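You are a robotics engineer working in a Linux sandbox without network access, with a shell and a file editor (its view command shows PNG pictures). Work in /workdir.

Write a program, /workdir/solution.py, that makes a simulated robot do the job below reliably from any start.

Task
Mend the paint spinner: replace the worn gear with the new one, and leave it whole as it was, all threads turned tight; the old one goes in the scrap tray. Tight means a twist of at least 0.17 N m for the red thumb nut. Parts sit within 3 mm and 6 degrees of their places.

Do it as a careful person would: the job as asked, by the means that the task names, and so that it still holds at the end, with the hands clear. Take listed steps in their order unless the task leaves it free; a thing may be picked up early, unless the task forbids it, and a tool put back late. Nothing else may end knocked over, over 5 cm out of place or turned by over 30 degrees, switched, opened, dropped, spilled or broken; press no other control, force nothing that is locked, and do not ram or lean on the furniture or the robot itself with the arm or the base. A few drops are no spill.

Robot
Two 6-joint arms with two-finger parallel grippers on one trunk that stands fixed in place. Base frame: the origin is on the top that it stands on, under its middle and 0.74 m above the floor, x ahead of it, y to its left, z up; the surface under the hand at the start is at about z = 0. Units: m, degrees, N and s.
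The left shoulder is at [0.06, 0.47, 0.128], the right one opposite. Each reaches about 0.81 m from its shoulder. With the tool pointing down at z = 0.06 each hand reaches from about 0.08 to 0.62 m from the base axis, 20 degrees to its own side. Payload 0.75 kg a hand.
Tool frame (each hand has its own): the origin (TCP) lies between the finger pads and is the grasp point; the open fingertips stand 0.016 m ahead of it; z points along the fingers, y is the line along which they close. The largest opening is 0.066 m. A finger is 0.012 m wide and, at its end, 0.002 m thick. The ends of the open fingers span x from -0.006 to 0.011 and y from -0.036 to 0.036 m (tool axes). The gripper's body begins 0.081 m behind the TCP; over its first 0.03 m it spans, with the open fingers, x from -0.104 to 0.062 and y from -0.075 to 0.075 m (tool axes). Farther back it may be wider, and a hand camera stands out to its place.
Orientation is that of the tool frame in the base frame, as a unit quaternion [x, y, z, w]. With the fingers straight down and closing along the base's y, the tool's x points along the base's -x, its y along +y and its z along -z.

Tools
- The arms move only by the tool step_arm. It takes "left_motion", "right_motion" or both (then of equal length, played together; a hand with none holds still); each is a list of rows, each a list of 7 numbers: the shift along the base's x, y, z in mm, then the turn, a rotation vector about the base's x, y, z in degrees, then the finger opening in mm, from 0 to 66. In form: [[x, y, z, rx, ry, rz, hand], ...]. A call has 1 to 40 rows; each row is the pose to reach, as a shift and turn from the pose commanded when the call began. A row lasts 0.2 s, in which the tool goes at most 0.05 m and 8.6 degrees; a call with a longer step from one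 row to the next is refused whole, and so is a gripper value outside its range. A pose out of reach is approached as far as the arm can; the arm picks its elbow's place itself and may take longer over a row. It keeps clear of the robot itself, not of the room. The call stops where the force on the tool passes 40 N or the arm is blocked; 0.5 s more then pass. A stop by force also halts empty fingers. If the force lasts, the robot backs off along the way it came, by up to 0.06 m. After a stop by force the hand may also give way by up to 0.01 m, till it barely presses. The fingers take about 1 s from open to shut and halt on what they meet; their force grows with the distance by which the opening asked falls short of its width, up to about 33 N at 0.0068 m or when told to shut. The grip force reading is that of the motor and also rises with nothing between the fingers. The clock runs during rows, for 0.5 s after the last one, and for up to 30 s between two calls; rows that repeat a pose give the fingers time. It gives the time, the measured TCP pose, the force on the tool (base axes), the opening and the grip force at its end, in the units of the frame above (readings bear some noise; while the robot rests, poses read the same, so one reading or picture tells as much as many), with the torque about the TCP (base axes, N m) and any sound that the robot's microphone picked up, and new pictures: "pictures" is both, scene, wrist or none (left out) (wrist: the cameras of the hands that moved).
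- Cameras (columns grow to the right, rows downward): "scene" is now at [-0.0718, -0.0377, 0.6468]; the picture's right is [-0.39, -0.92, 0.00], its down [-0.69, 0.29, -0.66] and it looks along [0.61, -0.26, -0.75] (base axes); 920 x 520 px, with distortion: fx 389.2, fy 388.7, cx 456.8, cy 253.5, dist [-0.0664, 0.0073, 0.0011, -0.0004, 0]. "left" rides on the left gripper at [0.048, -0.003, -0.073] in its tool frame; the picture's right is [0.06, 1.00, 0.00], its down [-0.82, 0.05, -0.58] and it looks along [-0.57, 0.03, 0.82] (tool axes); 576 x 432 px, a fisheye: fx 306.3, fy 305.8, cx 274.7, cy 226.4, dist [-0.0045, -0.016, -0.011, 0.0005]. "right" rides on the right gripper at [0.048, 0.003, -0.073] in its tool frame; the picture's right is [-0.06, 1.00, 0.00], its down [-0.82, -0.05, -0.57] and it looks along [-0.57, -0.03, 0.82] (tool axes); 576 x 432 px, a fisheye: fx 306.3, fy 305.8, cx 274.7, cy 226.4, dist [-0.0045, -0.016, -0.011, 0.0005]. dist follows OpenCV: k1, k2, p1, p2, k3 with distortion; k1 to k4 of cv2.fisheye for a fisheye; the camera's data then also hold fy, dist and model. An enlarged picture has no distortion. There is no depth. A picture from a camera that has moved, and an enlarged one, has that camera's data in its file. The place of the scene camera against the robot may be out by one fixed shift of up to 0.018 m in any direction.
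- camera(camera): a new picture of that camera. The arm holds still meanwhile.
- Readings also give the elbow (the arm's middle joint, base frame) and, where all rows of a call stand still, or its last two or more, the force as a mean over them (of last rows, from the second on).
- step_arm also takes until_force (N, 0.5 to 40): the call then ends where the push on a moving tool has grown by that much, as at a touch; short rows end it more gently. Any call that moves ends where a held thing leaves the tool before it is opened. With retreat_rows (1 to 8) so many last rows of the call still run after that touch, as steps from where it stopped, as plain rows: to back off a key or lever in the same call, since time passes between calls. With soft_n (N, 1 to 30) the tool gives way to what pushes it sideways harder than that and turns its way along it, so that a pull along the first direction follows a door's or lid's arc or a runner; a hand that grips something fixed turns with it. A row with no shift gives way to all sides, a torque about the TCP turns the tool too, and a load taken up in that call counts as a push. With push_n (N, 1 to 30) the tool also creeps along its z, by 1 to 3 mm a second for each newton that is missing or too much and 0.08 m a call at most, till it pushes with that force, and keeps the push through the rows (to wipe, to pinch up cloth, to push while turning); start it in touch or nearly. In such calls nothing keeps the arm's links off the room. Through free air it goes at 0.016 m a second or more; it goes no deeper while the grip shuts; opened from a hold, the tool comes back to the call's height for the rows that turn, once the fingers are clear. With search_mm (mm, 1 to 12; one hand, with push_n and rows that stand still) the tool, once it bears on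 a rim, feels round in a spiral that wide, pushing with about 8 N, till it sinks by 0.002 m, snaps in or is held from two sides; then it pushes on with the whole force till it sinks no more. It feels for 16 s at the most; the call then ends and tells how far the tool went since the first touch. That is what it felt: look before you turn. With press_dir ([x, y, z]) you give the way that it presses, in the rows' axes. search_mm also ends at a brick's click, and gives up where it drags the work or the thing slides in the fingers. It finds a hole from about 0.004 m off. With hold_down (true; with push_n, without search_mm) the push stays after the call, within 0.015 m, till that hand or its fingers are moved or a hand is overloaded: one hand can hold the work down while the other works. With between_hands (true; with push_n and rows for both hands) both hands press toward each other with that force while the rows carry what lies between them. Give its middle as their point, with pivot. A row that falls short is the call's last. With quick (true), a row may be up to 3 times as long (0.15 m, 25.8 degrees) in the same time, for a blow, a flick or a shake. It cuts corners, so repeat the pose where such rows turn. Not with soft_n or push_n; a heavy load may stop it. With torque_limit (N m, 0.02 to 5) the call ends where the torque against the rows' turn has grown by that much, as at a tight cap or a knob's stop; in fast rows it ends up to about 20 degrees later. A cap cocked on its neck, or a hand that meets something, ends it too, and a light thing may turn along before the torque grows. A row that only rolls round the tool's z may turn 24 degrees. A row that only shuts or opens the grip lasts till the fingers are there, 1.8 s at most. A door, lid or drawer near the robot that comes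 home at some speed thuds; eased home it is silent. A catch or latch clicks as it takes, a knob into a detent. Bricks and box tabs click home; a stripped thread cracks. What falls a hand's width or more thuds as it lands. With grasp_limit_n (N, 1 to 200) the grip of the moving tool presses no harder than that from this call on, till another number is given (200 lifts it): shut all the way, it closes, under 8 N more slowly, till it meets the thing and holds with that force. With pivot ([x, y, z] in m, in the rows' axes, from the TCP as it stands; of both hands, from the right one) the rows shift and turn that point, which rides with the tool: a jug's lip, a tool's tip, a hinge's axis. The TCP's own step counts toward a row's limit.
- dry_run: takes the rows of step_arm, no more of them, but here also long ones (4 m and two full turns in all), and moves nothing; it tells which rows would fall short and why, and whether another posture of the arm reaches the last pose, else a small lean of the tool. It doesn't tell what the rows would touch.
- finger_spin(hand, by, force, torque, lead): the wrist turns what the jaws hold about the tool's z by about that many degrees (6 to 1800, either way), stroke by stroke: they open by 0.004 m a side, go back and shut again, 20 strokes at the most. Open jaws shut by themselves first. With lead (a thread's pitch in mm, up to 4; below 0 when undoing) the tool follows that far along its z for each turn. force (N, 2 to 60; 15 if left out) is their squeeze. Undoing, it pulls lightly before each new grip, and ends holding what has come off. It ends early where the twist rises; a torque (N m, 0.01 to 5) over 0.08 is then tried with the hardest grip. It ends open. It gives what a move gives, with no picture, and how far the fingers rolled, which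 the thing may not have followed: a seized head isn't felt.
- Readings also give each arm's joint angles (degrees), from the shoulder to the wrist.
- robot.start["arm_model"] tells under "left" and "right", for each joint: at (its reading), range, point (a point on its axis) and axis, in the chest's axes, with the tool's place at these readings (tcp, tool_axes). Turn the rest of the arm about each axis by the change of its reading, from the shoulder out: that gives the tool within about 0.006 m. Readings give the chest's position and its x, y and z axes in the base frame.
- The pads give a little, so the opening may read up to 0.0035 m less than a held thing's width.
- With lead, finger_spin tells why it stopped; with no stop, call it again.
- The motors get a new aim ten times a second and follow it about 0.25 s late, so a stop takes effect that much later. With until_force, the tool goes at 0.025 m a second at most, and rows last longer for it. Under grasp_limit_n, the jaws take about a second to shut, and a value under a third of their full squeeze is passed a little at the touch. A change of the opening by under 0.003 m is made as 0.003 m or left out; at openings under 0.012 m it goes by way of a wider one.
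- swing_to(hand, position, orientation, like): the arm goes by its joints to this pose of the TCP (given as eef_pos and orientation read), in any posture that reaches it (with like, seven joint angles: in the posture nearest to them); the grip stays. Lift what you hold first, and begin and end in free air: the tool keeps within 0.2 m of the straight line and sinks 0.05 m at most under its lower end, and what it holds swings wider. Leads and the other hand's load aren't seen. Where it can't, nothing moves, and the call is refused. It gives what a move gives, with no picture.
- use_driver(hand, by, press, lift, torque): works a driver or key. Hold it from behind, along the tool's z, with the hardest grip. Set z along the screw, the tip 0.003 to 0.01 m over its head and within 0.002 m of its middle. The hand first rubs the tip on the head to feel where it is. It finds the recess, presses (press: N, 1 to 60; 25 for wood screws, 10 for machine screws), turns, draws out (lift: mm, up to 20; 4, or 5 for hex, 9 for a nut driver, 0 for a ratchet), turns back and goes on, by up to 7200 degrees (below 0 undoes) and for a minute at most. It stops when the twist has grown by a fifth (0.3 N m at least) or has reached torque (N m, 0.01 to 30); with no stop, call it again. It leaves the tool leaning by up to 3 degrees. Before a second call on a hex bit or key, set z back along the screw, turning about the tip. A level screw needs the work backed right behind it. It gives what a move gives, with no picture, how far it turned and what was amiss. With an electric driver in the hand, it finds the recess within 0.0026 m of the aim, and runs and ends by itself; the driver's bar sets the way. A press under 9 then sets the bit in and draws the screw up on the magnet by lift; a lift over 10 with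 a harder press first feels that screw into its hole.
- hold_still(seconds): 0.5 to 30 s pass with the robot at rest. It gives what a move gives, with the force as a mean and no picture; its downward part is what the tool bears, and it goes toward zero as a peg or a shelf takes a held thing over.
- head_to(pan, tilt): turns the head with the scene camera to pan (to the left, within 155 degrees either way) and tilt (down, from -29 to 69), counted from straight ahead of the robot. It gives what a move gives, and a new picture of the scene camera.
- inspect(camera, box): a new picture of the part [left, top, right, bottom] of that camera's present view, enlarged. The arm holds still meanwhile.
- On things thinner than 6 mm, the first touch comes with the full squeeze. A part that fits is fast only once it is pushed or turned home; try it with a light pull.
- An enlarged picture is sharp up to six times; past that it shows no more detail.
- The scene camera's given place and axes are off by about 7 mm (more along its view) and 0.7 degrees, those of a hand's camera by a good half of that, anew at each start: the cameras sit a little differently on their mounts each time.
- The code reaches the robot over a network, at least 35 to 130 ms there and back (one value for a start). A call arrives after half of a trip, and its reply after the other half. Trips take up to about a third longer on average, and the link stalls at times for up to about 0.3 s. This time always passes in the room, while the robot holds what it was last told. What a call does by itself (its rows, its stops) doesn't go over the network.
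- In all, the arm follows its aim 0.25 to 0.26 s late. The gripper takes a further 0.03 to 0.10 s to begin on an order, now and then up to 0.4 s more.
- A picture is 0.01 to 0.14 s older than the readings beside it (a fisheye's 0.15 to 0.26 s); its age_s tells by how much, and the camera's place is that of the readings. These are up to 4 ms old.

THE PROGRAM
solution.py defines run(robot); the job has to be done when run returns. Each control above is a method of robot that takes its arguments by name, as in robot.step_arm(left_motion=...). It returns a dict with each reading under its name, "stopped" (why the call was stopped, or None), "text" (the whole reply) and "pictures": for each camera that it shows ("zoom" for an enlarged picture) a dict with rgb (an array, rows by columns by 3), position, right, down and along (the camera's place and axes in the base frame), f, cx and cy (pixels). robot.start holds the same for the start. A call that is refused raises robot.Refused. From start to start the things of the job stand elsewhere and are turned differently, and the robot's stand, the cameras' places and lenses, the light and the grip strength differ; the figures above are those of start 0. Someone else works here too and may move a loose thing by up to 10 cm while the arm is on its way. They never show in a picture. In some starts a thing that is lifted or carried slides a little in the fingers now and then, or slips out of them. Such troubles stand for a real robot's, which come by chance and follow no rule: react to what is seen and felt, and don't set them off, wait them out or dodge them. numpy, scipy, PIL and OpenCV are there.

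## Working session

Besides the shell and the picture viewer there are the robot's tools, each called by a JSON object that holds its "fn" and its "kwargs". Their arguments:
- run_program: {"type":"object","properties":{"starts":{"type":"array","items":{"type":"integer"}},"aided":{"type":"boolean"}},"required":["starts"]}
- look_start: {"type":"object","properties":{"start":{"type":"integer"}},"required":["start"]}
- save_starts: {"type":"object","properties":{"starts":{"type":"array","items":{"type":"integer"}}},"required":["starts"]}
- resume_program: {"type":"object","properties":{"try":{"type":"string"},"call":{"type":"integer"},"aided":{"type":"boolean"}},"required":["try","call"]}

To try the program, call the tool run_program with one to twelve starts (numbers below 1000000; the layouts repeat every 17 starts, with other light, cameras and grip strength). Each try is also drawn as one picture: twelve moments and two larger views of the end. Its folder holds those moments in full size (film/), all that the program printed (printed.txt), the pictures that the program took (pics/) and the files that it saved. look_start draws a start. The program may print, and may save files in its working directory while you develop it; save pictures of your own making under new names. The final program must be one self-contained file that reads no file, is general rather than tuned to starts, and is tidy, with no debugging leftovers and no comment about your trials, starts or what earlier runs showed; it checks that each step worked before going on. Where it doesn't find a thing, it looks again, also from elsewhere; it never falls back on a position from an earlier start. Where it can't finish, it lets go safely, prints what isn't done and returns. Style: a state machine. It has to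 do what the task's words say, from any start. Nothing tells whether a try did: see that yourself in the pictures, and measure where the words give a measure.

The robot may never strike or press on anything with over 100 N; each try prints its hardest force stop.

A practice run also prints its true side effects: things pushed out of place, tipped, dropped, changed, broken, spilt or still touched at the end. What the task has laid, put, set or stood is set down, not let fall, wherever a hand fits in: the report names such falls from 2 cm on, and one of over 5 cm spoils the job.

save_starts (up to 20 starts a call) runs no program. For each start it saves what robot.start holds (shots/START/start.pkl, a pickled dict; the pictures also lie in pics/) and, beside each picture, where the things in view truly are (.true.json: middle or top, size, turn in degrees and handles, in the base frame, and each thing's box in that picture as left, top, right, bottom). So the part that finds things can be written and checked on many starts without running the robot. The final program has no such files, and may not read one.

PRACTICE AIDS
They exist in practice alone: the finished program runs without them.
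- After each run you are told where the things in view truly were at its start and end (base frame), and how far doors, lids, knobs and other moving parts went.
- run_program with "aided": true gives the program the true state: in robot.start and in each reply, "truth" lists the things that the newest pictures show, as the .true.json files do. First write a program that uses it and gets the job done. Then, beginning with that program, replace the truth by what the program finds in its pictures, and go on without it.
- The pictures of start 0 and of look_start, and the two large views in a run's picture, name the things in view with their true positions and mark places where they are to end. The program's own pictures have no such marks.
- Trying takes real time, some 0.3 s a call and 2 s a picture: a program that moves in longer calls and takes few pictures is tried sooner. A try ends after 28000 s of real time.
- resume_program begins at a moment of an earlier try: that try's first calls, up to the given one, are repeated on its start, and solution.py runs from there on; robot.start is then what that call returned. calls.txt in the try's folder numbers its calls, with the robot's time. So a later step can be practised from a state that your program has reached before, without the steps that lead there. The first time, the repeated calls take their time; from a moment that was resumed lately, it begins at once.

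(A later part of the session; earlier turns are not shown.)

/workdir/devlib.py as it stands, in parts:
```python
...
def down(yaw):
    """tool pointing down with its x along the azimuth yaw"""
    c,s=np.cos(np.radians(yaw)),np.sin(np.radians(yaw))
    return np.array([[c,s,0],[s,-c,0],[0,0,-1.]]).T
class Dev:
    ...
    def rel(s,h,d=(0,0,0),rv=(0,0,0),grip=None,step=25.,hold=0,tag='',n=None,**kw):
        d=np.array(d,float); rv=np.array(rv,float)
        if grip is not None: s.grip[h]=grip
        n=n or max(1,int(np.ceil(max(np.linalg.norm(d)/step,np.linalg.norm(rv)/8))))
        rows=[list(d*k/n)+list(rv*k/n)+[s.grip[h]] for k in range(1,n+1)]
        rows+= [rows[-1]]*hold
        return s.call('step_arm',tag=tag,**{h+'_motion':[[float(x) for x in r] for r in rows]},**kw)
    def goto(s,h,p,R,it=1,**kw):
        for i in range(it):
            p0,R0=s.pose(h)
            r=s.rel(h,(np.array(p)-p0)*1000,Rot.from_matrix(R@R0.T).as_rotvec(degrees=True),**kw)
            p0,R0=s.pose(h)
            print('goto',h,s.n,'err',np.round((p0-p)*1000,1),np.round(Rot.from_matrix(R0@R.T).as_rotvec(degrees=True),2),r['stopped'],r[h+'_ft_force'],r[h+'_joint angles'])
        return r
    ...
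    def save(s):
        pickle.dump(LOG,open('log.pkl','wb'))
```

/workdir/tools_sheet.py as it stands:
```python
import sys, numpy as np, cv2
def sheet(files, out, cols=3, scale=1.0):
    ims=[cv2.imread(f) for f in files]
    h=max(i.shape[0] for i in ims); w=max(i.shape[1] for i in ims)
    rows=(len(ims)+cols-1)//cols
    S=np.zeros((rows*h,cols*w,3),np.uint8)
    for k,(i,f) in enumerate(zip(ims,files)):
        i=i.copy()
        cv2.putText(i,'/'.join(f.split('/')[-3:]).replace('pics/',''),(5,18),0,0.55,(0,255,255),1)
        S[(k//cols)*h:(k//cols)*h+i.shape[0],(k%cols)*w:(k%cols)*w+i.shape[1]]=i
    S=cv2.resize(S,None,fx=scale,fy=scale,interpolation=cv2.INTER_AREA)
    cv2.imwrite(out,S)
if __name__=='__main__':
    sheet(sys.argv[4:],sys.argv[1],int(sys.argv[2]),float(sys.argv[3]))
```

{"fn": "run_program", "kwargs": {"starts": [0], "aided": true}}

```text
start 0: the program ran to its end; ended at 62 s after 76 calls; force stops 0; side effects: none; picture: runs/003_start0/film.png
truly, at the start (base frame, m): paint spinner base middle [0.298, -0.077, 0.049], turned -97.0 degrees; new gear middle [0.44, -0.135, 0.019], turned -151.0 degrees; grey platter middle [0.298, -0.077, 0.068], turned -97.0 degrees; red thumb nut middle [0.298, -0.077, 0.085], turned -97.0 degrees; spinner scrap top [0.303, -0.295, 0.012], turned -70.0 degrees; scrap tray middle [0.303, -0.295, 0.021], turned -70.0 degrees; brown work board middle [0.35, -0.132, 0.004], turned -90.0 degrees; leaflet middle [0.627, -0.014, 0.133], turned -92.0 degrees
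truly, at the end (base frame, m): paint spinner base middle [0.298, -0.077, 0.049], turned -97.0 degrees; new gear middle [0.44, -0.135, 0.019], turned -151.0 degrees; grey platter middle [0.298, -0.077, 0.068], turned -97.0 degrees; red thumb nut middle [0.298, -0.077, 0.085], turned -97.0 degrees; spinner scrap top [0.303, -0.295, 0.012], turned -70.0 degrees; brown work board middle [0.35, -0.132, 0.004], turned -90.0 degrees; scrap tray middle [0.303, -0.295, 0.021], turned -70.0 degrees; leaflet middle [0.627, -0.014, 0.133], turned -92.0 degrees
 -0.003, -0.013] F [-1.7, -2.9, -4.1] T [0.1, -0.01, 0.03] w 0.066 0.0 [59.0, 21.8, 0.0, 78.3, 0.2, 81.4, -24.6] None
ax2 -1 62 49.4 [0.2945, -0.0777, 0.132] [-0.666, 0.745, -0.002, -0.013] F [-0.6, 0.9, -1.5] T [-0.07, 0.08, 0.08] w 0.066 0.1 [59.0, 21.8, 0.0, 78.3, 0.2, 81.4, -24.6] None
ax2 -1 63 50.2 [0.2949, -0.0773, 0.1321] [-0.666, 0.745, -0.002, -0.011] F [-0.5, 1.4, -0.7] T [-0.05, 0.09, 0.04] w 0.066 0.1 [59.0, 21.8, 0.0, 78.3, 0.2, 81.2, -24.6] None
ax2 -1 64 51.1 [0.2954, -0.0765, 0.1321] [-0.666, 0.746, -0.001, -0.009] F [0.6, 0.7, -0.4] T [-0.09, 0.07, 0.06] w 0.066 0.1 [59.0, 21.8, 0.0, 78.3, 0.2, 81.0, -24.6] None
ax2 -1 65 51.9 [0.2957, -0.076, 0.1321] [-0.666, 0.746, -0.001, -0.007] F [2.3, 2.6, 0.5] T [-0.05, 0.07, 0.05] w 0.066 0.2 [59.0, 21.8, 0.0, 78.3, 0.2, 80.8, -24.6] None
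ax2 -1 66 52.7 [0.296, -0.0752, 0.132] [-0.667, 0.745, 0.0, -0.006] F [2.2, 1.7, 1.8] T [-0.07, 0.09, 0.06] w 0.066 0.1 [59.0, 21.8, 0.0, 78.3, 0.2, 80.5, -24.6] None
ax2 -1 67 53.5 [0.2963, -0.0747, 0.1319] [-0.666, 0.746, 0.0, -0.004] F [1.8, 3.0, 2.1] T [-0.09, 0.09, 0.07] w 0.066 0.1 [59.0, 21.8, 0.0, 78.3, 0.2, 80.3, -24.6] None
ax2 -1 68 54.3 [0.2961, -0.0752, 0.1296] [-0.666, 0.746, 0.0, -0.004] F [2.6, 3.1, 2.2] T [-0.1, 0.07, 0.1] w 0.066 0.0 [59.0, 21.8, 0.0, 78.7, 0.2, 79.9, -24.6] None
ax2 -1 69 55.1 [0.2961, -0.0752, 0.1294] [-0.666, 0.746, 0.0, -0.004] F [1.0, -0.2, 3.0] T [-0.04, 0.06, 0.05] w 0.066 0.0 [59.1, 21.8, 0.0, 78.8, 0.2, 79.9, -24.5] None
ax2 -1 70 55.9 [0.2959, -0.0752, 0.1279] [-0.666, 0.746, 0.0, -0.004] F [2.3, 3.6, 2.5] T [-0.12, 0.1, 0.1] w 0.066 0.1 [59.1, 21.8, 0.0, 79.1, 0.2, 79.6, -24.5] None
ax2 -1 71 56.7 [0.2961, -0.0749, 0.1275] [-0.666, 0.746, 0.001, -0.003] F [0.7, 0.1, 2.3] T [-0.12, 0.09, 0.04] w 0.066 0.0 [59.1, 21.8, 0.0, 79.1, 0.2, 79.4, -24.5] None
ax2 -1 72 57.5 [0.296, -0.075, 0.1252] [-0.666, 0.746, 0.001, -0.003] F [1.4, 2.2, 2.2] T [-0.09, 0.06, 0.03] w 0.066 0.1 [59.1, 21.9, 0.0, 79.6, 0.2, 78.9, -24.5] None
ax2 -1 73 58.3 [0.2956, -0.0758, 0.1234] [-0.666, 0.746, 0.001, -0.003] F [2.0, 2.5, 2.4] T [-0.13, 0.05, 0.06] w 0.066 0.0 [59.1, 21.9, 0.0, 79.9, 0.2, 78.6, -24.5] None
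back 74 59.1 [0.2945, -0.0776, 0.1235] [-0.666, 0.746, -0.001, -0.009] F [-3.3, -4.4, -2.9] T [0.08, -0.04, 0.06] w 0.066 0.0 [59.1, 21.9, 0.0, 79.9, 0.2, 79.3, -24.5] None
shut 75 61.7 [0.2943, -0.077, 0.1241] [-0.666, 0.746, 0.0, -0.009] F [-1.3, -1.6, 0.2] T [-0.1, 0.02, -0.04] w 0.0 24.2 [59.1, 21.9, 0.0, 79.8, 0.3, 79.3, -24.5] None
```

```bash
cd /workdir; ls runs/003_start0 runs/003_start0/pics; head -45 runs/003_start0/printed.txt | cut -c1-260; python - <<'EOF'
import pickle, numpy as np
L=pickle.load(open('runs/003_start0/log.pkl','rb'))
for r in L[11:55]:
    print(r['n'], np.round(r['kw']['right_motion'][-1][:3],1), np.round(np.array(r['right_eef_pos'])*1000,1), r['right_joint angles'])
EOF
```

```text
runs/003_start0:
calls.txt
film
film.png
log.pkl
pics
printed.txt
solution.py

runs/003_start0/pics:
000_left.json
000_left.png
000_right.json
000_right.png
000_scene.json
000_scene.png
004_right.json
004_right.png
010_right.json
010_right.png
011_scene.json
011_scene.png
012_zoom.json
012_zoom.png
086_right.json
086_right.png
goto right 1 err [ 0.9 -4.1 -2. ] [-0.1   0.98 -1.03] None [-5.6, -9.0, -3.7] [58.1, 20.0, 0.0, 68.4, 0.8, 92.2, -24.0]
goto right 2 err [ 0.4  0.5 -0.4] [-0.15  0.17  0.68] None [-4.7, -8.7, -3.5] [58.8, 20.6, 0.0, 67.2, 0.1, 92.5, -24.8]
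goto right 3 err [ 1.5  1.2 -0.5] [-0.01 -0.16  0.35] None [0.5, -0.3, 0.8] [58.8, 20.6, 0.0, 67.2, -0.2, 92.2, -24.7]
clock: 4.4
left_eef_pos: [0.3952, 0.468, 0.2317]
left_orientation: [0.0, 1.0, 0.001, -0.01]
left_ft_force: [0.7, 0.4, -0.2]
left_wrist_torque: [-0.06, 0.07, -0.06]
left_width: 0.066
left_gripper_force: 0.0
left_joint angles: [0.4, -3.9, 0.0, 93.9, -0.1, 91.2, 0.3]
left_elbow: [0.0992, 0.4698, 0.4311]
right_eef_pos: [0.2995, -0.0758, 0.1995]
right_orientation: [-0.665, 0.747, -0.001, 0.001]
right_ft_force: [0.5, -0.3, 0.8]
right_wrist_torque: [-0.06, 0.12, 0.08]
right_width: 0.066
right_gripper_force: 0.1
right_joint angles: [58.8, 20.6, 0.0, 67.2, -0.2, 92.2, -24.7]
right_elbow: [0.1441, -0.3319, 0.388]
right joints allow a turn about the tool's z of: [200.0, -150.0]
chest position: [-0.0001, 0.0, 0.1279]
chest axes: [[1.0, 0.0, 0.0], [0.0, 1.0, 0.0], [0.0, 0.0, 1.0]]
head pan, tilt: [-23.1, 48.4]
goto right 5 err [-0.4 -0.5  4.7] [ 0.47 -0.35 -0.29] None [0.8, 0.4, 2.5] [58.8, 20.7, 0.0, 79.5, -0.1, 79.2, -23.8]
goto right 6 err [ 0.1  0.3 -0.5] [ 0.15 -0.17 -0.29] None [0.8, -1.1, 1.7] [58.9, 21.3, 0.0, 79.6, -0.1, 78.9, -23.8]
goto right 7 err [-0.2  0.2 -1.5] [-0.09 -0.08  0.11] None [-0.2, -1.2, 0.9] [58.9, 21.4, 0.0, 79.7, -0.1, 79.0, -24.2]
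goto right 8 err [-2.5 -1.  -2.6] [-0.45  0.68  0.19] None [-4.3, -8.0, -1.5] [58.9, 21.5, 0.0, 79.7, 0.3, 79.6, -24.4]
taken dict_keys(['stopped', 'text', 'taken', 'truth', 'pictures'])
2.60 times; it has an f, cx and cy of its own
ax0 1 12 9.2 [0.2958, -0.0775, 0.1272] [-0.666, 0.746, 0.001, -0.008] F [-4.5, -8.2, -2.1] T [0.03, -0.13, -0.1] w 0.066 0.1 [58.9, 21.7, 0.0, 79.4, 0.3, 79.7, -24.7] None
ax0 1 13 10.0 [0.2958, -0.077, 0.1279] [-0.667, 0.745, 0.001, -0.008] F [-6.5, -8.3, -1.4] T [0.04, -0.11, -0.08] w 0.066 0.0 [58.9, 21.9, 0.0, 79.1, 0.3, 80.0, -24.8] None
ax0 1 14 10.8 [0.2967, -0.0762, 0.1273] [-0.667, 0.745, 0.001, -0.008] F [-5.2, -8.6, -2.1] T [0.05, -0.12, -0.08] w 0.066 0.1 [58.9, 22.1, 0.0, 78.8, 0.3, 80.0, -25.0] None
ax0 1 15 11.6 [0.299, -0.0761, 0.1279] [-0.667, 0.745, 0.001, -0.008] F [-5.9, -8.3, -2.3] T [0.07, -0.09, -0.08] w 0.066 0.0 [58.6, 22.3, 0.0, 78.3, 0.3, 80.3, -25.2] None
ax0 1 16 12.4 [0.3001, -0.0767, 0.1279] [-0.667, 0.745, 0.001, -0.008] F [-6.5, -7.7, -1.6] T [-0.01, -0.08, -0.06] w 0.066 0.1 [58.5, 22.3, 0.0, 78.3, 0.3, 80.3, -25.3] None
ax0 1 17 13.2 [0.3015, -0.0763, 0.1274] [-0.667, 0.745, 0.001, -0.008] F [-5.7, -7.1, -2.6] T [0.06, -0.1, -0.06] w 0.066 0.0 [58.3, 22.6, 0.0, 78.0, 0.4, 80.3, -25.5] None
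ax0 1 18 14.0 [0.3035, -0.0771, 0.1283] [-0.667, 0.745, 0.001, -0.008] F [-5.7, -7.9, -1.6] T [0.07, -0.14, -0.07] w 0.066 0.0 [58.1, 22.6, 0.0, 77.8, 0.4, 80.5, -25.7] None
ax0 1 19 14.8 [0.3046, -0.0764, 0.1278] [-0.667, 0.745, 0.001, -0.008] F [-5.8, -8.4, -2.4] T [0.07, -0.07, -0.04] w 0.066 0.0 [58.0, 22.8, 0.0, 77.5, 0.4, 80.6, -25.8] None
ax0 -1 20 15.6 [0.305, -0.0765, 0.1278] [-0.667, 0.745, 0.001, -0.008] F [-2.4, -3.2, 0.3] T [-0.12, -0.03, -0.05] w 0.066 0.1 [57.9, 22.8, 0.0, 77.5, 0.4, 80.6, -25.9] None
ax0 -1 21 16.4 [0.3053, -0.0761, 0.1279] [-0.667, 0.745, 0.002, -0.007] F [1.6, 3.8, 2.0] T [-0.14, 0.02, 0.05] w 0.066 0.0 [57.9, 22.8, 0.0, 77.5, 0.4, 80.5, -25.9] None
ax0 -1 22 17.2 [0.3049, -0.0768, 0.127] [-0.667, 0.745, 0.001, -0.008] F [4.1, 5.2, 3.5] T [-0.15, 0.03, 0.07] w 0.066 0.0 [57.9, 22.8, 0.0, 77.7, 0.4, 80.3, -25.9] None
ax0 -1 23 18.0 [0.3044, -0.0775, 0.1256] [-0.666, 0.746, 0.001, -0.009] F [4.9, 5.5, 2.8] T [-0.14, -0.02, 0.04] w 0.066 0.0 [57.9, 22.8, 0.0, 77.9, 0.4, 80.3, -25.7] None
ax0 -1 24 18.8 [0.3033, -0.0779, 0.1239] [-0.666, 0.746, 0.0, -0.01] F [5.0, 6.8, 0.6] T [-0.14, 0.0, 0.07] w 0.066 0.0 [58.0, 22.8, 0.0, 78.3, 0.4, 80.1, -25.5] None
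ax0 -1 25 19.6 [0.3023, -0.0774, 0.1239] [-0.665, 0.747, 0.0, -0.01] F [5.0, 6.8, 1.0] T [-0.11, 0.0, 0.08] w 0.066 0.1 [58.1, 22.8, 0.0, 78.3, 0.4, 80.1, -25.4] None
ax0 -1 26 20.4 [0.3001, -0.0773, 0.1218] [-0.665, 0.747, 0.0, -0.012] F [6.7, 8.0, 1.1] T [-0.09, 0.08, 0.07] w 0.066 0.0 [58.4, 22.8, 0.0, 78.7, 0.4, 79.9, -25.1] None
12 [1.5 0.  0. ] [295.8 -77.5 127.2] [58.9, 21.7, 0.0, 79.4, 0.3, 79.7, -24.7]
13 [1.5 0.  0. ] [295.8 -77.  127.9] [58.9, 21.9, 0.0, 79.1, 0.3, 80.0, -24.8]
14 [1.5 0.  0. ] [296.7 -76.2 127.3] [58.9, 22.1, 0.0, 78.8, 0.3, 80.0, -25.0]
15 [1.5 0.  0. ] [299.  -76.1 127.9] [58.6, 22.3, 0.0, 78.3, 0.3, 80.3, -25.2]
16 [1.5 0.  0. ] [300.1 -76.7 127.9] [58.5, 22.3, 0.0, 78.3, 0.3, 80.3, -25.3]
17 [1.5 0.  0. ] [301.5 -76.3 127.4] [58.3, 22.6, 0.0, 78.0, 0.4, 80.3, -25.5]
18 [1.5 0.  0. ] [303.5 -77.1 128.3] [58.1, 22.6, 0.0, 77.8, 0.4, 80.5, -25.7]
19 [1.5 0.  0. ] [304.6 -76.4 127.8] [58.0, 22.8, 0.0, 77.5, 0.4, 80.6, -25.8]
20 [-1.5  0.   0. ] [305.  -76.5 127.8] [57.9, 22.8, 0.0, 77.5, 0.4, 80.6, -25.9]
21 [-1.5  0.   0. ] [305.3 -76.1 127.9] [57.9, 22.8, 0.0, 77.5, 0.4, 80.5, -25.9]
22 [-1.5  0.   0. ] [304.9 -76.8 127. ] [57.9, 22.8, 0.0, 77.7, 0.4, 80.3, -25.9]
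23 [-1.5  0.   0. ] [304.4 -77.5 125.6] [57.9, 22.8, 0.0, 77.9, 0.4, 80.3, -25.7]
24 [-1.5  0.   0. ] [303.3 -77.9 123.9] [58.0, 22.8, 0.0, 78.3, 0.4, 80.1, -25.5]
25 [-1.5  0.   0. ] [302.3 -77.4 123.9] [58.1, 22.8, 0.0, 78.3, 0.4, 80.1, -25.4]
26 [-1.5  0.   0. ] [300.1 -77.3 121.8] [58.4, 22.8, 0.0, 78.7, 0.4, 79.9, -25.1]
27 [-1.5  0.   0. ] [297.9 -77.1 120.5] [58.7, 22.7, 0.0, 79.2, 0.2, 79.5, -24.7]
28 [-1.5  0.   0. ] [296.3 -76.2 120.5] [58.9, 22.6, 0.0, 79.2, 0.2, 79.5, -24.4]
29 [-1.5  0.   0. ] [294.7 -76.4 120.5] [59.1, 22.4, 0.0, 79.5, 0.2, 79.4, -24.3]
30 [-1.5  0.   0. ] [293.7 -76.8 120.8] [59.2, 22.3, 0.0, 79.8, 0.2, 79.3, -24.2]
31 [-1.5  0.   0. ] [292.7 -76.1 120.6] [59.3, 22.3, 0.0, 79.8, 0.2, 79.3, -24.0]
32 [6. 0. 0.] [291.9 -76.4 120.7] [59.4, 22.2, 0.0, 79.9, 0.2, 79.4, -24.1]
33 [0.  1.5 0. ] [292.6 -75.5 122.7] [59.4, 22.2, 0.0, 79.5, 0.2, 79.5, -24.1]
34 [0.  1.5 0. ] [293.3 -74.3 125.6] [59.4, 22.2, 0.0, 79.0, 0.2, 79.8, -24.1]
35 [0.  1.5 0. ] [294.2 -73.  126.9] [59.4, 22.2, 0.0, 78.6, 0.2, 79.8, -24.1]
36 [0.  1.5 0. ] [294.3 -72.5 127.6] [59.4, 22.3, 0.0, 78.4, 0.2, 80.0, -24.1]
37 [0.  1.5 0. ] [295.  -71.2 127.2] [59.4, 22.6, 0.0, 78.0, 0.2, 80.1, -24.1]
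38 [0.  1.5 0. ] [295.9 -70.  126.9] [59.4, 22.9, 0.0, 77.5, 0.2, 80.2, -24.1]
39 [0.  1.5 0. ] [296.5 -68.8 127.5] [59.4, 23.2, 0.0, 77.0, 0.2, 80.5, -24.1]
40 [0.  1.5 0. ] [297.2 -67.6 127.7] [59.4, 23.5, 0.0, 76.5, 0.2, 80.7, -24.0]
41 [ 0.  -1.5  0. ] [297.4 -67.2 127.7] [59.4, 23.5, 0.0, 76.5, 0.2, 80.6, -24.0]
42 [ 0.  -1.5  0. ] [297.5 -66.9 127.5] [59.4, 23.5, 0.0, 76.5, 0.2, 80.5, -24.0]
43 [ 0.  -1.5  0. ] [296.9 -67.4 126.4] [59.4, 23.5, 0.0, 76.7, 0.2, 80.4, -24.0]
44 [ 0.  -1.5  0. ] [296.2 -68.4 123.7] [59.4, 23.5, 0.0, 77.3, 0.2, 80.2, -24.0]
45 [ 0.  -1.5  0. ] [295.6 -69.8 120.7] [59.4, 23.5, 0.0, 77.8, 0.2, 79.9, -24.0]
46 [ 0.  -1.5  0. ] [294.7 -71.3 118.9] [59.4, 23.5, 0.0, 78.2, 0.2, 79.8, -24.0]
47 [ 0.  -1.5  0. ] [294.2 -72.4 119.7] [59.4, 23.2, 0.0, 78.6, 0.2, 79.7, -24.0]
48 [ 0.  -1.5  0. ] [293.6 -73.3 120.5] [59.4, 22.9, 0.0, 78.9, 0.2, 79.6, -24.1]
49 [ 0.  -1.5  0. ] [292.8 -75.  120.7] [59.4, 22.5, 0.0, 79.5, 0.2, 79.4, -24.2]
50 [ 0.  -1.5  0. ] [292.9 -76.3 121. ] [59.3, 22.2, 0.0, 79.8, 0.2, 79.3, -24.3]
51 [ 0.  -1.5  0. ] [293.5 -77.5 120.8] [59.2, 22.1, 0.0, 80.0, 0.2, 79.3, -24.4]
52 [ 0.  -1.5  0. ] [293.6 -79.4 120.7] [59.1, 21.9, 0.0, 80.4, 0.2, 79.2, -24.6]
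53 [0. 6. 0.] [294.5 -78.  123.2] [59.0, 21.9, 0.0, 79.9, 0.2, 79.4, -24.6]
54 [0.  0.  1.5] [294.8 -77.2 125.7] [59.0, 21.9, 0.0, 79.4, 0.2, 79.8, -24.6]
55 [0.  0.  1.5] [294.6 -77.5 126.5] [59.0, 21.9, 0.0, 79.3, 0.2, 80.0, -24.6]
```

View /workdir/runs/003_start0/film.png

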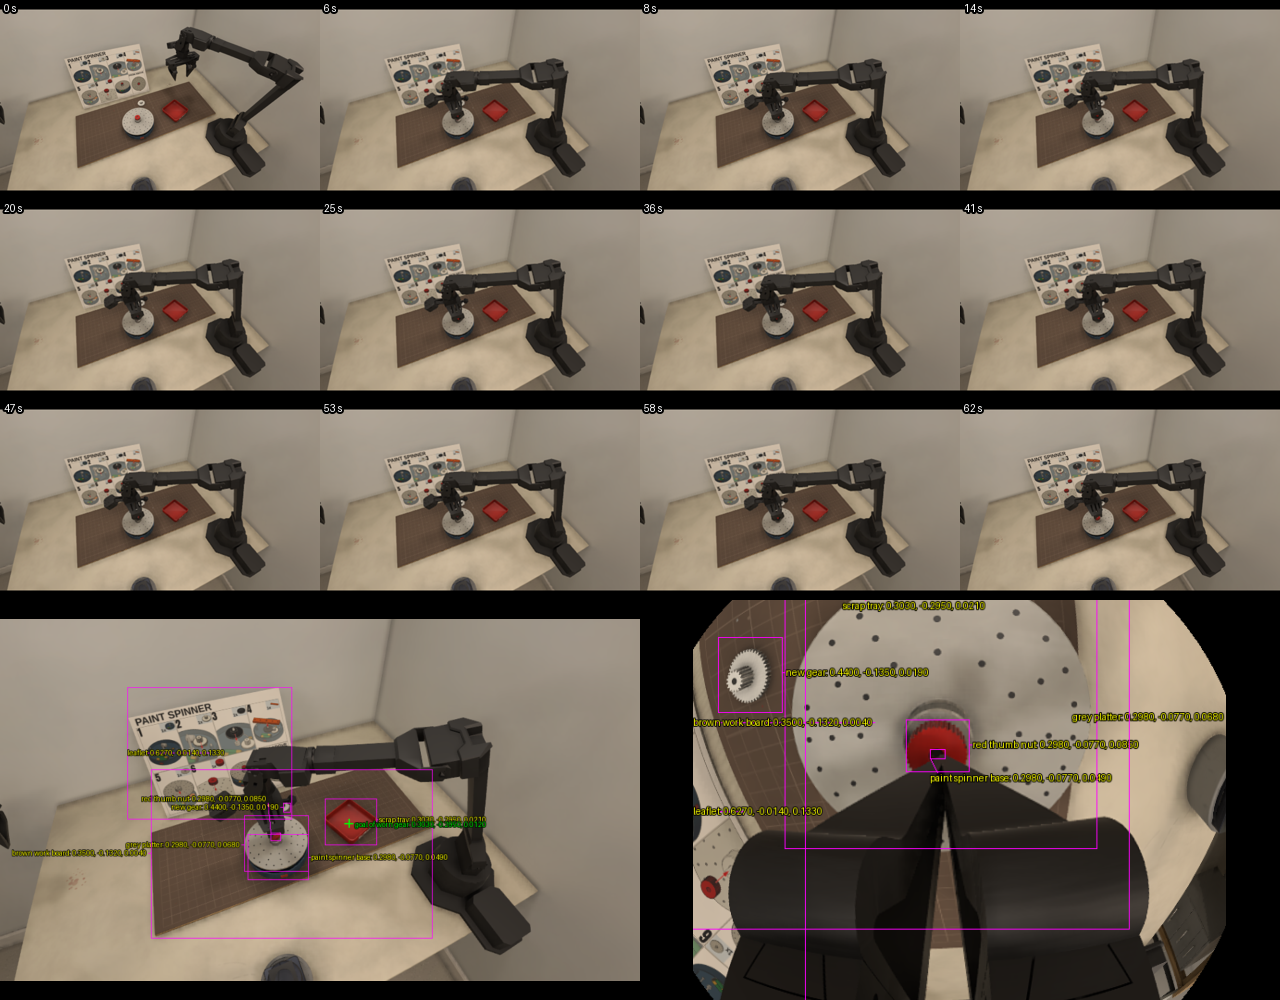

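```bash
cd /workdir; python tools_sheet.py view/a.png 2 1 runs/003_start0/pics/{004_right,010_right,086_right,012_zoom}.png; cat runs/003_start0/pics/012_zoom.json; echo; cat runs/003_start0/pics/010_right.json; head -5 runs/003_start0/calls.txt | cut -c1-300
```

```text
{"position": [0.2872, -0.1246, 0.2003], "right": [-0.9839, 0.1784, 0.0103], "down": [0.1528, 0.8095, 0.5667], "along": [0.0928, 0.5592, -0.8238], "f": 796.3, "cx": 271.2, "cy": 439.0, "age_s": 0.186}
{"position": [0.2873, -0.1246, 0.2003], "right": [-0.9839, 0.1785, 0.0101], "down": [0.1527, 0.8095, 0.5668], "along": [0.093, 0.5592, -0.8238], "f": 306.3, "cx": 274.7, "cy": 226.4, "fy": 305.8, "dist": [-0.0045, -0.016, -0.011, 0.0005], "model": "fisheye", "age_s": 0.186}1 2.8 s step_arm
2 3.6 s step_arm
3 4.4 s step_arm
4 4.5 s camera
5 5.7 s step_arm
```

View /workdir/view/a.png

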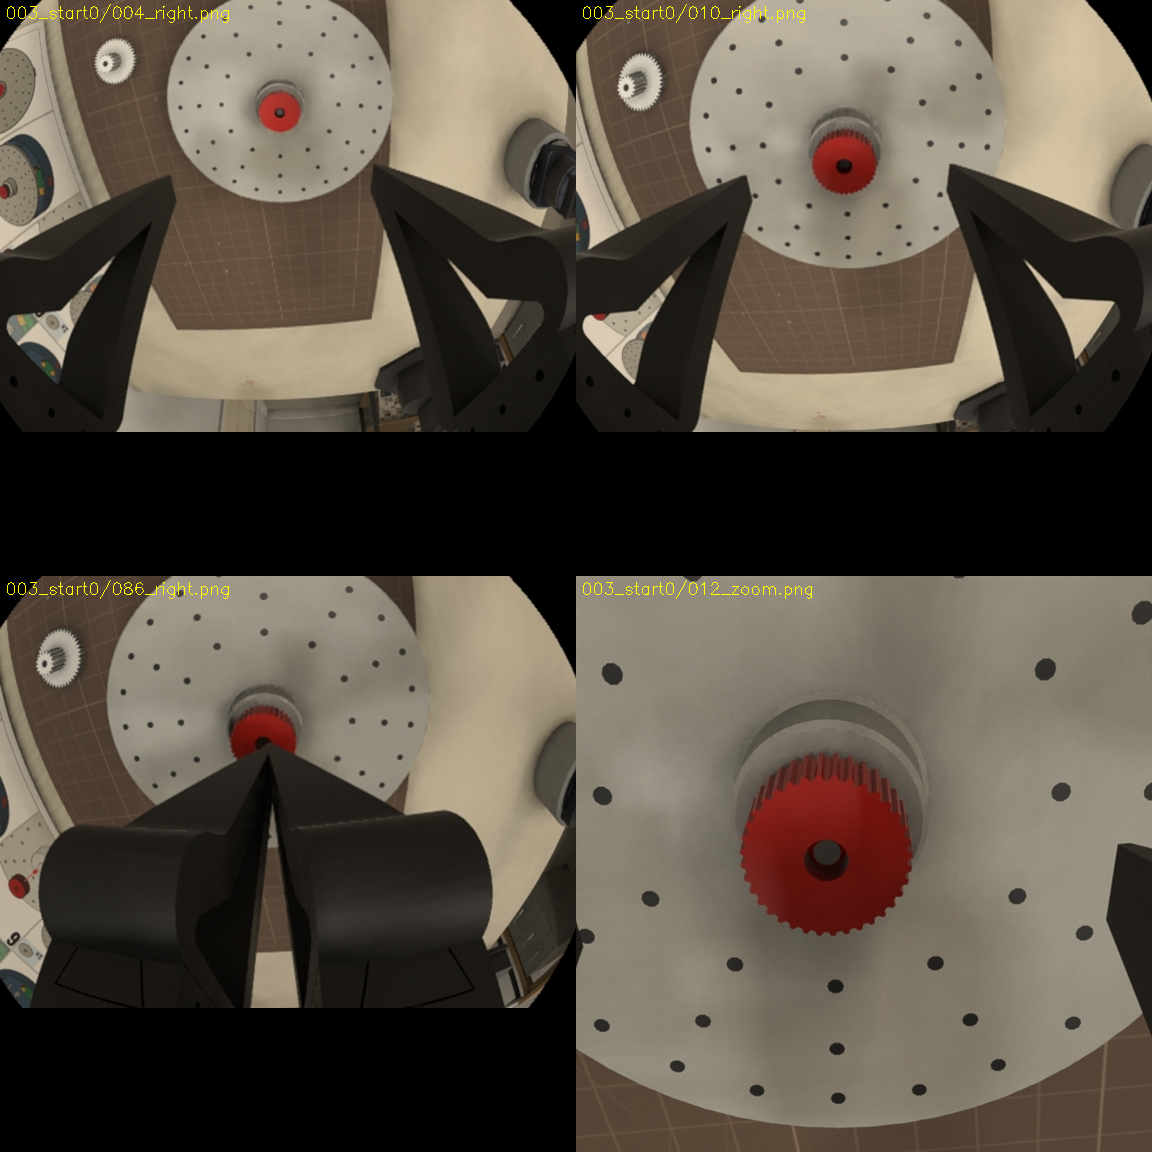

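```bash
cd /workdir; cat > cam.py <<'EOF'
import json, numpy as np, cv2
from scipy.spatial.transform import Rotation as Rot
from scipy.optimize import least_squares
class Cam:
    def __init__(s,p):
        s.rgb=p['rgb']; s.fx=p['f']; s.fy=p.get('fy',p['f']); s.cx=p['cx']; s.cy=p['cy']
        s.model=p.get('model','pinhole'); s.dist=np.array(p.get('dist',[0]*5),float)
        R=np.array([p['right'],p['down'],p['along']],float).T
        u,_,v=np.linalg.svd(R); s.T=np.eye(4); s.T[:3,:3]=u@v; s.T[:3,3]=np.array(p['position'])*1000
    def project(s,X):
        X=np.asarray(X,float); x,y,z=X[...,0],X[...,1],X[...,2]; k=s.dist
        if s.model=='fisheye':
            r=np.hypot(x,y)+1e-12; t=np.arctan2(r,z); t2=t*t
            d=t*(1+t2*(k[0]+t2*(k[1]+t2*(k[2]+t2*k[3]))))/r; a,b=x*d,y*d
        else:
            a,b=x/z,y/z
            if s.model=='radial':
                r2=a*a+b*b; g=1+r2*(k[0]+r2*(k[1]+r2*k[4]))
                a,b=a*g+2*k[2]*a*b+k[3]*(r2+2*a*a),b*g+k[2]*(r2+2*b*b)+2*k[3]*a*b
        return np.stack([s.fx*a+s.cx,s.fy*b+s.cy],-1)
    def rays(s,uv):
        uv=np.asarray(uv,float).reshape(-1,2); a=(uv[:,0]-s.cx)/s.fx; b=(uv[:,1]-s.cy)/s.fy; k=s.dist
        if s.model=='fisheye':
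            d=np.hypot(a,b)+1e-12; t=d.copy()
            for _ in range(12):
                t2=t*t; t=d/(1+t2*(k[0]+t2*(k[1]+t2*(k[2]+t2*k[3]))))
            return np.stack([np.sin(t)*a/d,np.sin(t)*b/d,np.cos(t)],-1)
        if s.model=='radial':
            p=cv2.undistortPoints(np.stack([a,b],-1)[:,None],np.eye(3),k)[:,0]; a,b=p[:,0],p[:,1]
        v=np.stack([a,b,np.ones_like(a)],-1); return v/np.linalg.norm(v,axis=1)[:,None]
def load(f):
    f=f.replace('.png','').replace('.json','')
    p=json.load(open(f+'.json')); p['rgb']=cv2.imread(f+'.png')[...,::-1].copy(); return Cam(p)
def se3(v):
    T=np.eye(4); T[:3,:3]=Rot.from_rotvec(v[3:6],degrees=True).as_matrix(); T[:3,3]=v[:3]; return T
def vec(T): return np.r_[T[:3,3],Rot.from_matrix(T[:3,:3]).as_rotvec(degrees=True)]
def ap(T,X): return np.asarray(X,float)@T[:3,:3].T+T[:3,3]
inv=np.linalg.inv
def on_plane(cam,T,uv,z):
    d=cam.rays(uv)@T[:3,:3].T; return T[:3,3]+d*((z-T[2,3])/d[:,2])[:,None]
def dots(cam,size):
    g=cv2.cvtColor(cam.rgb,cv2.COLOR_RGB2GRAY).astype(np.float32)
    k=cv2.getStructuringElement(cv2.MORPH_ELLIPSE,(size,size))
    bg=cv2.morphologyEx(cv2.GaussianBlur(g,(0,0),0.7),cv2.MORPH_CLOSE,k)
    d=(bg-g)/np.maximum(bg,60)
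    n,lab,st,ce=cv2.connectedComponentsWithStats((d>0.3).astype(np.uint8))
    out=[]
    for i in range(1,n):
        x,y,w,h,a=st[i]
        if a<3 or max(w,h)>size or a<0.5*w*h or max(w,h)>2.2*min(w,h) or x<3 or y<3 or x+w>g.shape[1]-3 or y+h>g.shape[0]-3: continue
        sub=np.clip(d[y-2:y+h+2,x-2:x+w+2]-0.08,0,None); yy,xx=np.mgrid[y-2:y+h+2,x-2:x+w+2]
        out.append([(sub*xx).sum()/sub.sum(),(sub*yy).sum()/sub.sum(),a])
    return np.array(out)
EOF
python - <<'EOF'
from cam import *
np.set_printoptions(precision=2,suppress=True,linewidth=150)
c=load('runs/002_start0/pics/006_zoom')
d=dots(c,15); P=on_plane(c,c.T,d[:,:2],62)
P=P[np.hypot(*(P[:,:2]-[298,-77]).T)<90]
m=P[:,:2].mean(0); print(m,len(P))
r=np.hypot(*(P[:,:2]-m).T); a=np.degrees(np.arctan2(*(P[:,1::-1]-m[::-1]).T))
for lo,hi in((20,46),(46,62),(62,80)):
    k=(r>lo)&(r<hi); print(k.sum(),r[k].mean(),np.sort(a[k]))
EOF
```

```text
[308.93 -85.08] 54
14 37.91551681600544 [-156.04 -126.32  -96.62  -66.95  -46.98  -37.28   -7.54    5.23   22.5    52.77   83.32  113.88  144.17  174.15]
12 56.01136652314866 [-156.23 -126.45  -96.63  -66.8   -37.09   -7.28   22.68   52.94   83.35  113.76  143.94  173.89]
24 70.00911511826463 [-171.27 -156.36 -141.42 -126.48 -111.54  -96.6   -81.67  -66.79  -51.86  -36.97  -22.07   -7.16    7.78   22.8    37.86   52.99   68.16   83.36
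   98.52  113.7   128.78  143.87  158.85  173.82]
```

```bash
cd /workdir; cat >> cam.py <<'EOF'
def ringpts(r,n,z,a0=0):
    a=np.radians(a0)+np.arange(n)*2*np.pi/n
    return np.stack([r*np.cos(a),r*np.sin(a),np.full(n,z)],-1)
DOTS=np.vstack([ringpts(38,12,0),ringpts(56,12,0),ringpts(70,24,0)])
def fit_dots(cam,guess,size=11,z=62):
    """guess: xy of the platter's middle in the camera's read frame; returns T_cam_dots"""
    d=dots(cam,size)
    P=on_plane(cam,cam.T,d[:,:2],z)
    k=np.hypot(*(P[:,:2]-guess).T)<100; d=d[k]; P=P[k,:2]
    best=None
    from scipy.spatial import cKDTree
    tr=cKDTree(P)
    g=np.arange(-24,25,2.); G=np.stack(np.meshgrid(g,g),-1).reshape(-1,2)+guess
    for a in np.arange(0,30,2.):
        for sc in (0.92,1,1.08):
            M=ap(se3([0,0,0,0,0,a]),DOTS)[:,:2]*sc
            dd=tr.query((G[:,None]+M[None]).reshape(-1,2))[0].reshape(len(G),-1)
            s=np.exp(-dd**2/18).sum(1); i=s.argmax()
            if best is None or s[i]>best[0]: best=(s[i],G[i],a,sc)
    _,c,a,sc=best
    dd,j=tr.query(ap(se3([0,0,0,0,0,a]),DOTS)[:,:2]*sc+c); ok=dd<5
    T=inv(cam.T)@se3([c[0],c[1],z,0,0,a]); ti=cKDTree(d[:,:2])
    for it in range(4):
        f=lambda v:(cam.project(ap(T@se3(v),DOTS[ok]))-d[j[ok],:2]).ravel()
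        r=least_squares(f,np.zeros(6),loss='soft_l1',f_scale=0.5); T=T@se3(r.x)
        dd,j=ti.query(cam.project(ap(T,DOTS))); ok=dd<(5,3,2,1.5)[it]*max(1,cam.fx/600)
    return T,ok,d[j],np.sqrt(np.mean(dd[ok]**2))
EOF
python - <<'EOF'
from cam import *
import time
np.set_printoptions(precision=2,suppress=True,linewidth=150)
obs=[]
for f,sz in (('002_start0/pics/006_zoom',15),('003_start0/pics/004_right',11),('003_start0/pics/010_right',13),('003_start0/pics/086_right',13),('003_start0/pics/012_zoom',31),('003_start0/pics/000_right',9)):
    c=load('runs/'+f); t=time.time()
    T,ok,d,e=fit_dots(c,np.array([298,-77.]),sz)
    print(f,ok.sum(),round(e,2),vec(c.T@T),time.time()-t); obs.append((c,T,ok,d))
def f(v):
    D=np.vstack([ringpts(v[0],12,0),ringpts(v[1],12,0),ringpts(70,24,0)])
    return np.concatenate([(c.project(ap(T@se3(v[2+6*i:8+6*i]),D[ok]))-d[ok,:2]).ravel() for i,(c,T,ok,d) in enumerate(obs)])
r=least_squares(f,np.r_[38,56,np.zeros(6*len(obs))],loss='soft_l1',f_scale=0.3); print(r.x[:2],np.std(r.fun))
EOF
```

```text
002_start0/pics/006_zoom 39 1.01 [309.32 -85.72  61.32  -0.2   -0.34  23.32] 0.31754469871520996
003_start0/pics/004_right 35 0.1 [295.61 -79.13  63.91  -0.38   1.15  20.48] 0.28935742378234863
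003_start0/pics/010_right 30 0.11 [296.6  -79.16  63.38  -0.38   1.33  20.34] 0.2923426628112793
003_start0/pics/086_right 24 0.21 [297.43 -78.84  63.85  -0.37   1.1   20.35] 0.2801694869995117
003_start0/pics/012_zoom 8 1.26 [296.54 -81.06  70.3   -2.94   1.99  20.29] 0.2863912582397461
003_start0/pics/000_right 27 0.54 [305.58 -74.39  68.79   0.88   0.85  20.55] 0.2604515552520752
[40.   55.99] 0.07970021574374925
```

```bash
cd /workdir; sed -i 's/ringpts(38,12,0)/ringpts(40,12,0)/' cam.py; cat > kin.py <<'EOF'
import numpy as np
from scipy.spatial.transform import Rotation as Rot
class Kin:
    def __init__(s,m,chest):
        ix=[0,1,3,4,5,6]
        s.at=np.array(m['at'])[ix]; s.pt=(np.array(m['point'])[ix]+chest)*1000; s.ax=np.array(m['axis'])[ix]
        s.ax/=np.linalg.norm(s.ax,axis=1)[:,None]
        s.T0=np.eye(4); u,_,v=np.linalg.svd(np.array(m['tool_axes']).T); s.T0[:3,:3]=u@v; s.T0[:3,3]=(np.array(m['tcp'])+chest)*1000
    def fk(s,q,jac=False):
        T=np.eye(4); P=[];A=[]
        for p,a,d in zip(s.pt,s.ax,np.asarray(q)-s.at):
            P.append(T[:3,:3]@p+T[:3,3]); A.append(T[:3,:3]@a)
            S=np.eye(4); S[:3,:3]=Rot.from_rotvec(a*d,degrees=True).as_matrix(); S[:3,3]=p-S[:3,:3]@p; T=T@S
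        T=T@s.T0
        if not jac: return T
        A=np.array(A); return T,np.vstack([np.radians(np.cross(A,T[:3,3]-np.array(P))).T,A.T])
    def ik(s,T,q):
        q=np.array(q,float)
        for i in range(40):
            F,J=s.fk(q,True); e=diff(T,F); dq=np.linalg.solve(J.T@J+1e-3*np.eye(6),J.T@e)
            q+=dq*min(1,15/max(1e-9,abs(dq).max()))
            if abs(e).max()<1e-3: break
        return q
def diff(A,B): return np.r_[A[:3,3]-B[:3,3],Rot.from_matrix(A[:3,:3]@B[:3,:3].T).as_rotvec(degrees=True)]
def rpose(r,h):
    T=np.eye(4); T[:3,:3]=Rot.from_quat(r[h+'_orientation']).as_matrix(); T[:3,3]=np.array(r[h+'_eef_pos'])*1000; return T
def rq(r,h): return np.array(r[h+'_joint angles'])[[0,1,3,4,5,6]]
EOF
python - <<'EOF'
from kin import *
import pickle
np.set_printoptions(precision=2,suppress=True,linewidth=150)
s=pickle.load(open('shots/0/start.pkl','rb'))
K=Kin(s['arm_model']['right'],np.array(s['chest position']))
L=pickle.load(open('runs/003_start0/log.pkl','rb'))
E=np.array([diff(rpose(r,'right'),K.fk(rq(r,'right'))) for r in L if 'right_eef_pos' in r])
print(E.mean(0),E.std(0)); print(K.fk(rq(L[-2],'right'),True)[1])
# commanded joints vs read
C=rpose(s,'right'); q=rq(s,'right')
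for r in L:
    if r['call']!='step_arm': continue
    row=np.array(r['kw']['right_motion'][-1]); C=C.copy(); C[:3,3]+=row[:3]; C[:3,:3]=Rot.from_rotvec(row[3:6],degrees=True).as_matrix()@C[:3,:3]
    qc=K.ik(C,rq(r,'right')); qr=K.ik(rpose(r,'right'),qc)
    F,J=K.fk(qr,True); J=J.copy(); J[:3]*=180/np.pi/1000
    tau=J.T@np.r_[r['right_ft_force'],r['right_wrist_torque']]
    if r['n']%2==0 or r['n']<10: print(r['n'],qc-qr,tau)
EOF
```

```text
[ 0.12  0.    0.1  -0.   -0.01  0.01] [0.26 0.2  0.29 0.05 0.05 0.07]
[[-6.86 -0.04 -2.33 -2.94 -1.79  0.  ]
 [ 4.08 -0.07 -3.9   1.76 -2.99  0.  ]
 [ 0.   -7.98 -5.07  0.02  0.06 -0.  ]
 [ 0.   -0.86 -0.86  0.5  -0.86 -0.01]
 [ 0.    0.51  0.51  0.84  0.51 -0.01]
 [ 1.    0.   -0.   -0.2   0.01 -1.  ]]
1 [ 0.71  0.23 -0.74 -0.78 -0.09 -0.35] [-0.07  0.86  3.04 -0.08  2.02  0.1 ]
2 [ 0.74 -0.07 -0.34 -0.85 -0.4   0.35] [-0.3   0.84  2.85 -0.07  1.91  0.07]
3 [ 0.76 -0.41  0.08 -0.72 -0.4   0.74] [-0.19 -0.26 -0.13 -0.04  0.11 -0.08]
5 [ 0.73  0.22  0.02 -0.68 -0.38  0.57] [-0.14 -1.05 -0.84 -0.15 -0.07 -0.08]
6 [ 0.69  0.29 -0.19 -0.6  -0.02  0.21] [-0.6  -0.66 -0.25 -0.29  0.23  0.02]
7 [ 0.61  0.19 -0.33 -0.48  0.18  0.21] [-0.25 -0.48 -0.04 -0.12  0.16  0.04]
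8 [ 0.55  0.01 -0.56 -0.84 -0.15  0.42] [-0.27  0.59  2.67 -0.13  1.7   0.07]
12 [ 0.41 -0.04 -0.53 -0.87 -0.25  0.6 ] [-0.27  0.88  2.92 -0.16  1.77  0.1 ]
14 [ 0.1  -0.04 -0.5  -0.87 -0.27  0.45] [-0.07  0.87  3.08 -0.07  1.9   0.08]
16 [ 0.17  0.03 -0.49 -0.86 -0.35  0.52] [0.65 0.7  2.97 0.23 1.95 0.06]
18 [ 0.24  0.07 -0.48 -0.85 -0.41  0.58] [0.25 0.6  2.8  0.06 1.8  0.07]
20 [ 0.36 -0.21 -0.13 -0.85 -0.48  0.7 ] [ 0.11 -0.05  1.01 -0.01  0.88  0.05]
22 [ 0.68 -0.5   0.16 -0.85 -0.48  1.03] [-0.27 -1.48 -2.55 -0.2  -1.16 -0.07]
24 [ 0.89 -0.75 -0.05 -0.81 -0.27  1.06] [-0.24 -0.19 -2.22 -0.21 -1.56 -0.07]
26 [ 0.86 -1.06  0.02 -0.89 -0.25  0.89] [-0.64 -0.45 -2.88 -0.29 -1.94 -0.07]
28 [ 0.66 -1.23  0.04 -0.79 -0.12  0.68] [-0.49  0.1  -2.73 -0.18 -2.11 -0.07]
30 [ 0.7  -1.18  0.   -0.68 -0.17  0.7 ] [-0.28 -0.25 -3.05 -0.1  -2.17 -0.08]
32 [ 0.02 -0.69 -0.78 -0.72  0.01  0.02] [0.2  1.96 2.29 0.21 0.73 0.1 ]
34 [ 0.24 -0.05 -0.82 -0.77  0.03  0.25] [0.35 0.67 2.28 0.25 1.35 0.03]
36 [ 0.39  0.29 -0.96 -0.7   0.05  0.38] [ 0.06  0.48  2.83  0.07  1.92 -0.01]
38 [ 0.59  0.19 -0.95 -0.69  0.14  0.57] [-0.21  0.94  3.1  -0.13  1.88 -0.07]
40 [ 0.77  0.12 -0.68 -0.73 -0.16  0.76] [-0.43  0.79  3.16 -0.17  2.04 -0.08]
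42 [ 0.55 -0.41  0.13 -0.66 -0.23  0.53] [-0.27 -0.8  -1.22 -0.08 -0.47 -0.03]
44 [ 0.33 -1.02  0.34 -0.69 -0.31  0.24] [ 0.28 -0.94 -2.34  0.13 -1.29 -0.01]
46 [ 0.18 -1.4   0.01 -0.72 -0.06  0.1 ] [-0.24 -0.68 -3.32  0.02 -2.21  0.09]
48 [-0.01 -1.32  0.18 -0.69 -0.21 -0.02] [-0.01 -0.51 -3.24  0.09 -2.18  0.11]
50 [-0.11 -1.16  0.01 -0.65 -0.09  0.05] [ 0.19 -0.16 -2.94  0.21 -2.2   0.09]
52 [-0.01 -1.3   0.17 -0.68 -0.22  0.23] [ 0.04  0.26 -2.89  0.1  -2.27  0.09]
54 [ 0.36 -0.38 -0.58 -0.68 -0.03  0.68] [ 0.19  1.01  2.24  0.08  1.16 -0.02]
56 [ 0.36 -0.51 -0.63 -0.68 -0.21  0.51] [ 0.1   1.51  2.14  0.05  0.84 -0.02]
58 [ 0.37 -0.58 -0.62 -0.64 -0.04  0.5 ] [ 0.2   0.96  1.53  0.03  0.62 -0.06]
60 [ 0.37 -0.63 -0.93 -0.67  0.21  0.58] [ 0.01  1.89  1.98  0.    0.54 -0.02]
62 [ 0.37 -0.66 -0.67 -0.71 -0.13  0.59] [ 0.53  0.79  0.42  0.21  0.   -0.08]
64 [ 0.38 -0.52 -0.27 -0.68 -0.19  0.52] [-0.01  0.3   0.   -0.03 -0.07 -0.06]
66 [ 0.37 -0.46  0.19 -0.69 -0.36  0.67] [-0.41 -0.71 -1.07 -0.17 -0.41 -0.06]
68 [ 0.35 -0.3   0.06 -0.62 -0.16  0.49] [-0.19 -0.88 -1.54 -0.13 -0.67 -0.1 ]
70 [ 0.33 -0.23  0.2  -0.62 -0.38  0.47] [ 0.04 -1.   -1.67 -0.02 -0.69 -0.1 ]
72 [ 0.36 -0.16  0.16 -0.7  -0.26  0.52] [-0.   -0.91 -1.21 -0.01 -0.41 -0.03]
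74 [ 0.36 -0.31 -0.82 -0.68  0.15  0.51] [ 0.32  1.26  2.18  0.1   0.99 -0.06]
```

```bash
cd /workdir; cat > e2.py <<'EOF'
def run(robot):
    D=Dev(robot); h='right'
    b=D.truth['paint spinner base']; c=np.array(b['centre']); yaw=b['yaw']
    D.goto('left',[0.3,0.35,0.25],down(180))
    R=down(yaw)
    D.goto(h,[c[0],c[1],0.135],R,it=2)
    for ax in range(3):
        for sg in (1,-1):
            d=np.zeros(3); d[ax]=sg*15
            D.rel(h,d); D.rel(h,-d,tag=f'from{ax}{sg}',pictures='wrist')
    for ax in range(3):
        for sg in (1,-1):
            d=np.zeros(3); d[ax]=sg*4
            D.rel(h,rv=d); D.rel(h,rv=-d,tag=f'fromr{ax}{sg}',pictures='wrist')
    for k in range(4):
        D.rel(h,rv=[0,0,-40],tag='yaw',pictures='wrist')
    for k in range(7):
        D.rel(h,rv=[0,0,40],tag='yaw',pictures='wrist')
    D.rel(h,rv=[0,0,-120],tag='yaw',pictures='wrist')
    for d in ([-40,-40,0],[0,0,40],[0,0,-40],[60,-20,0],[-80,40,0]):
        D.rel(h,d,tag='pos',pictures='wrist')
    D.save()
EOF
cat devlib.py e2.py > solution.py
```

```text
(no output)
```

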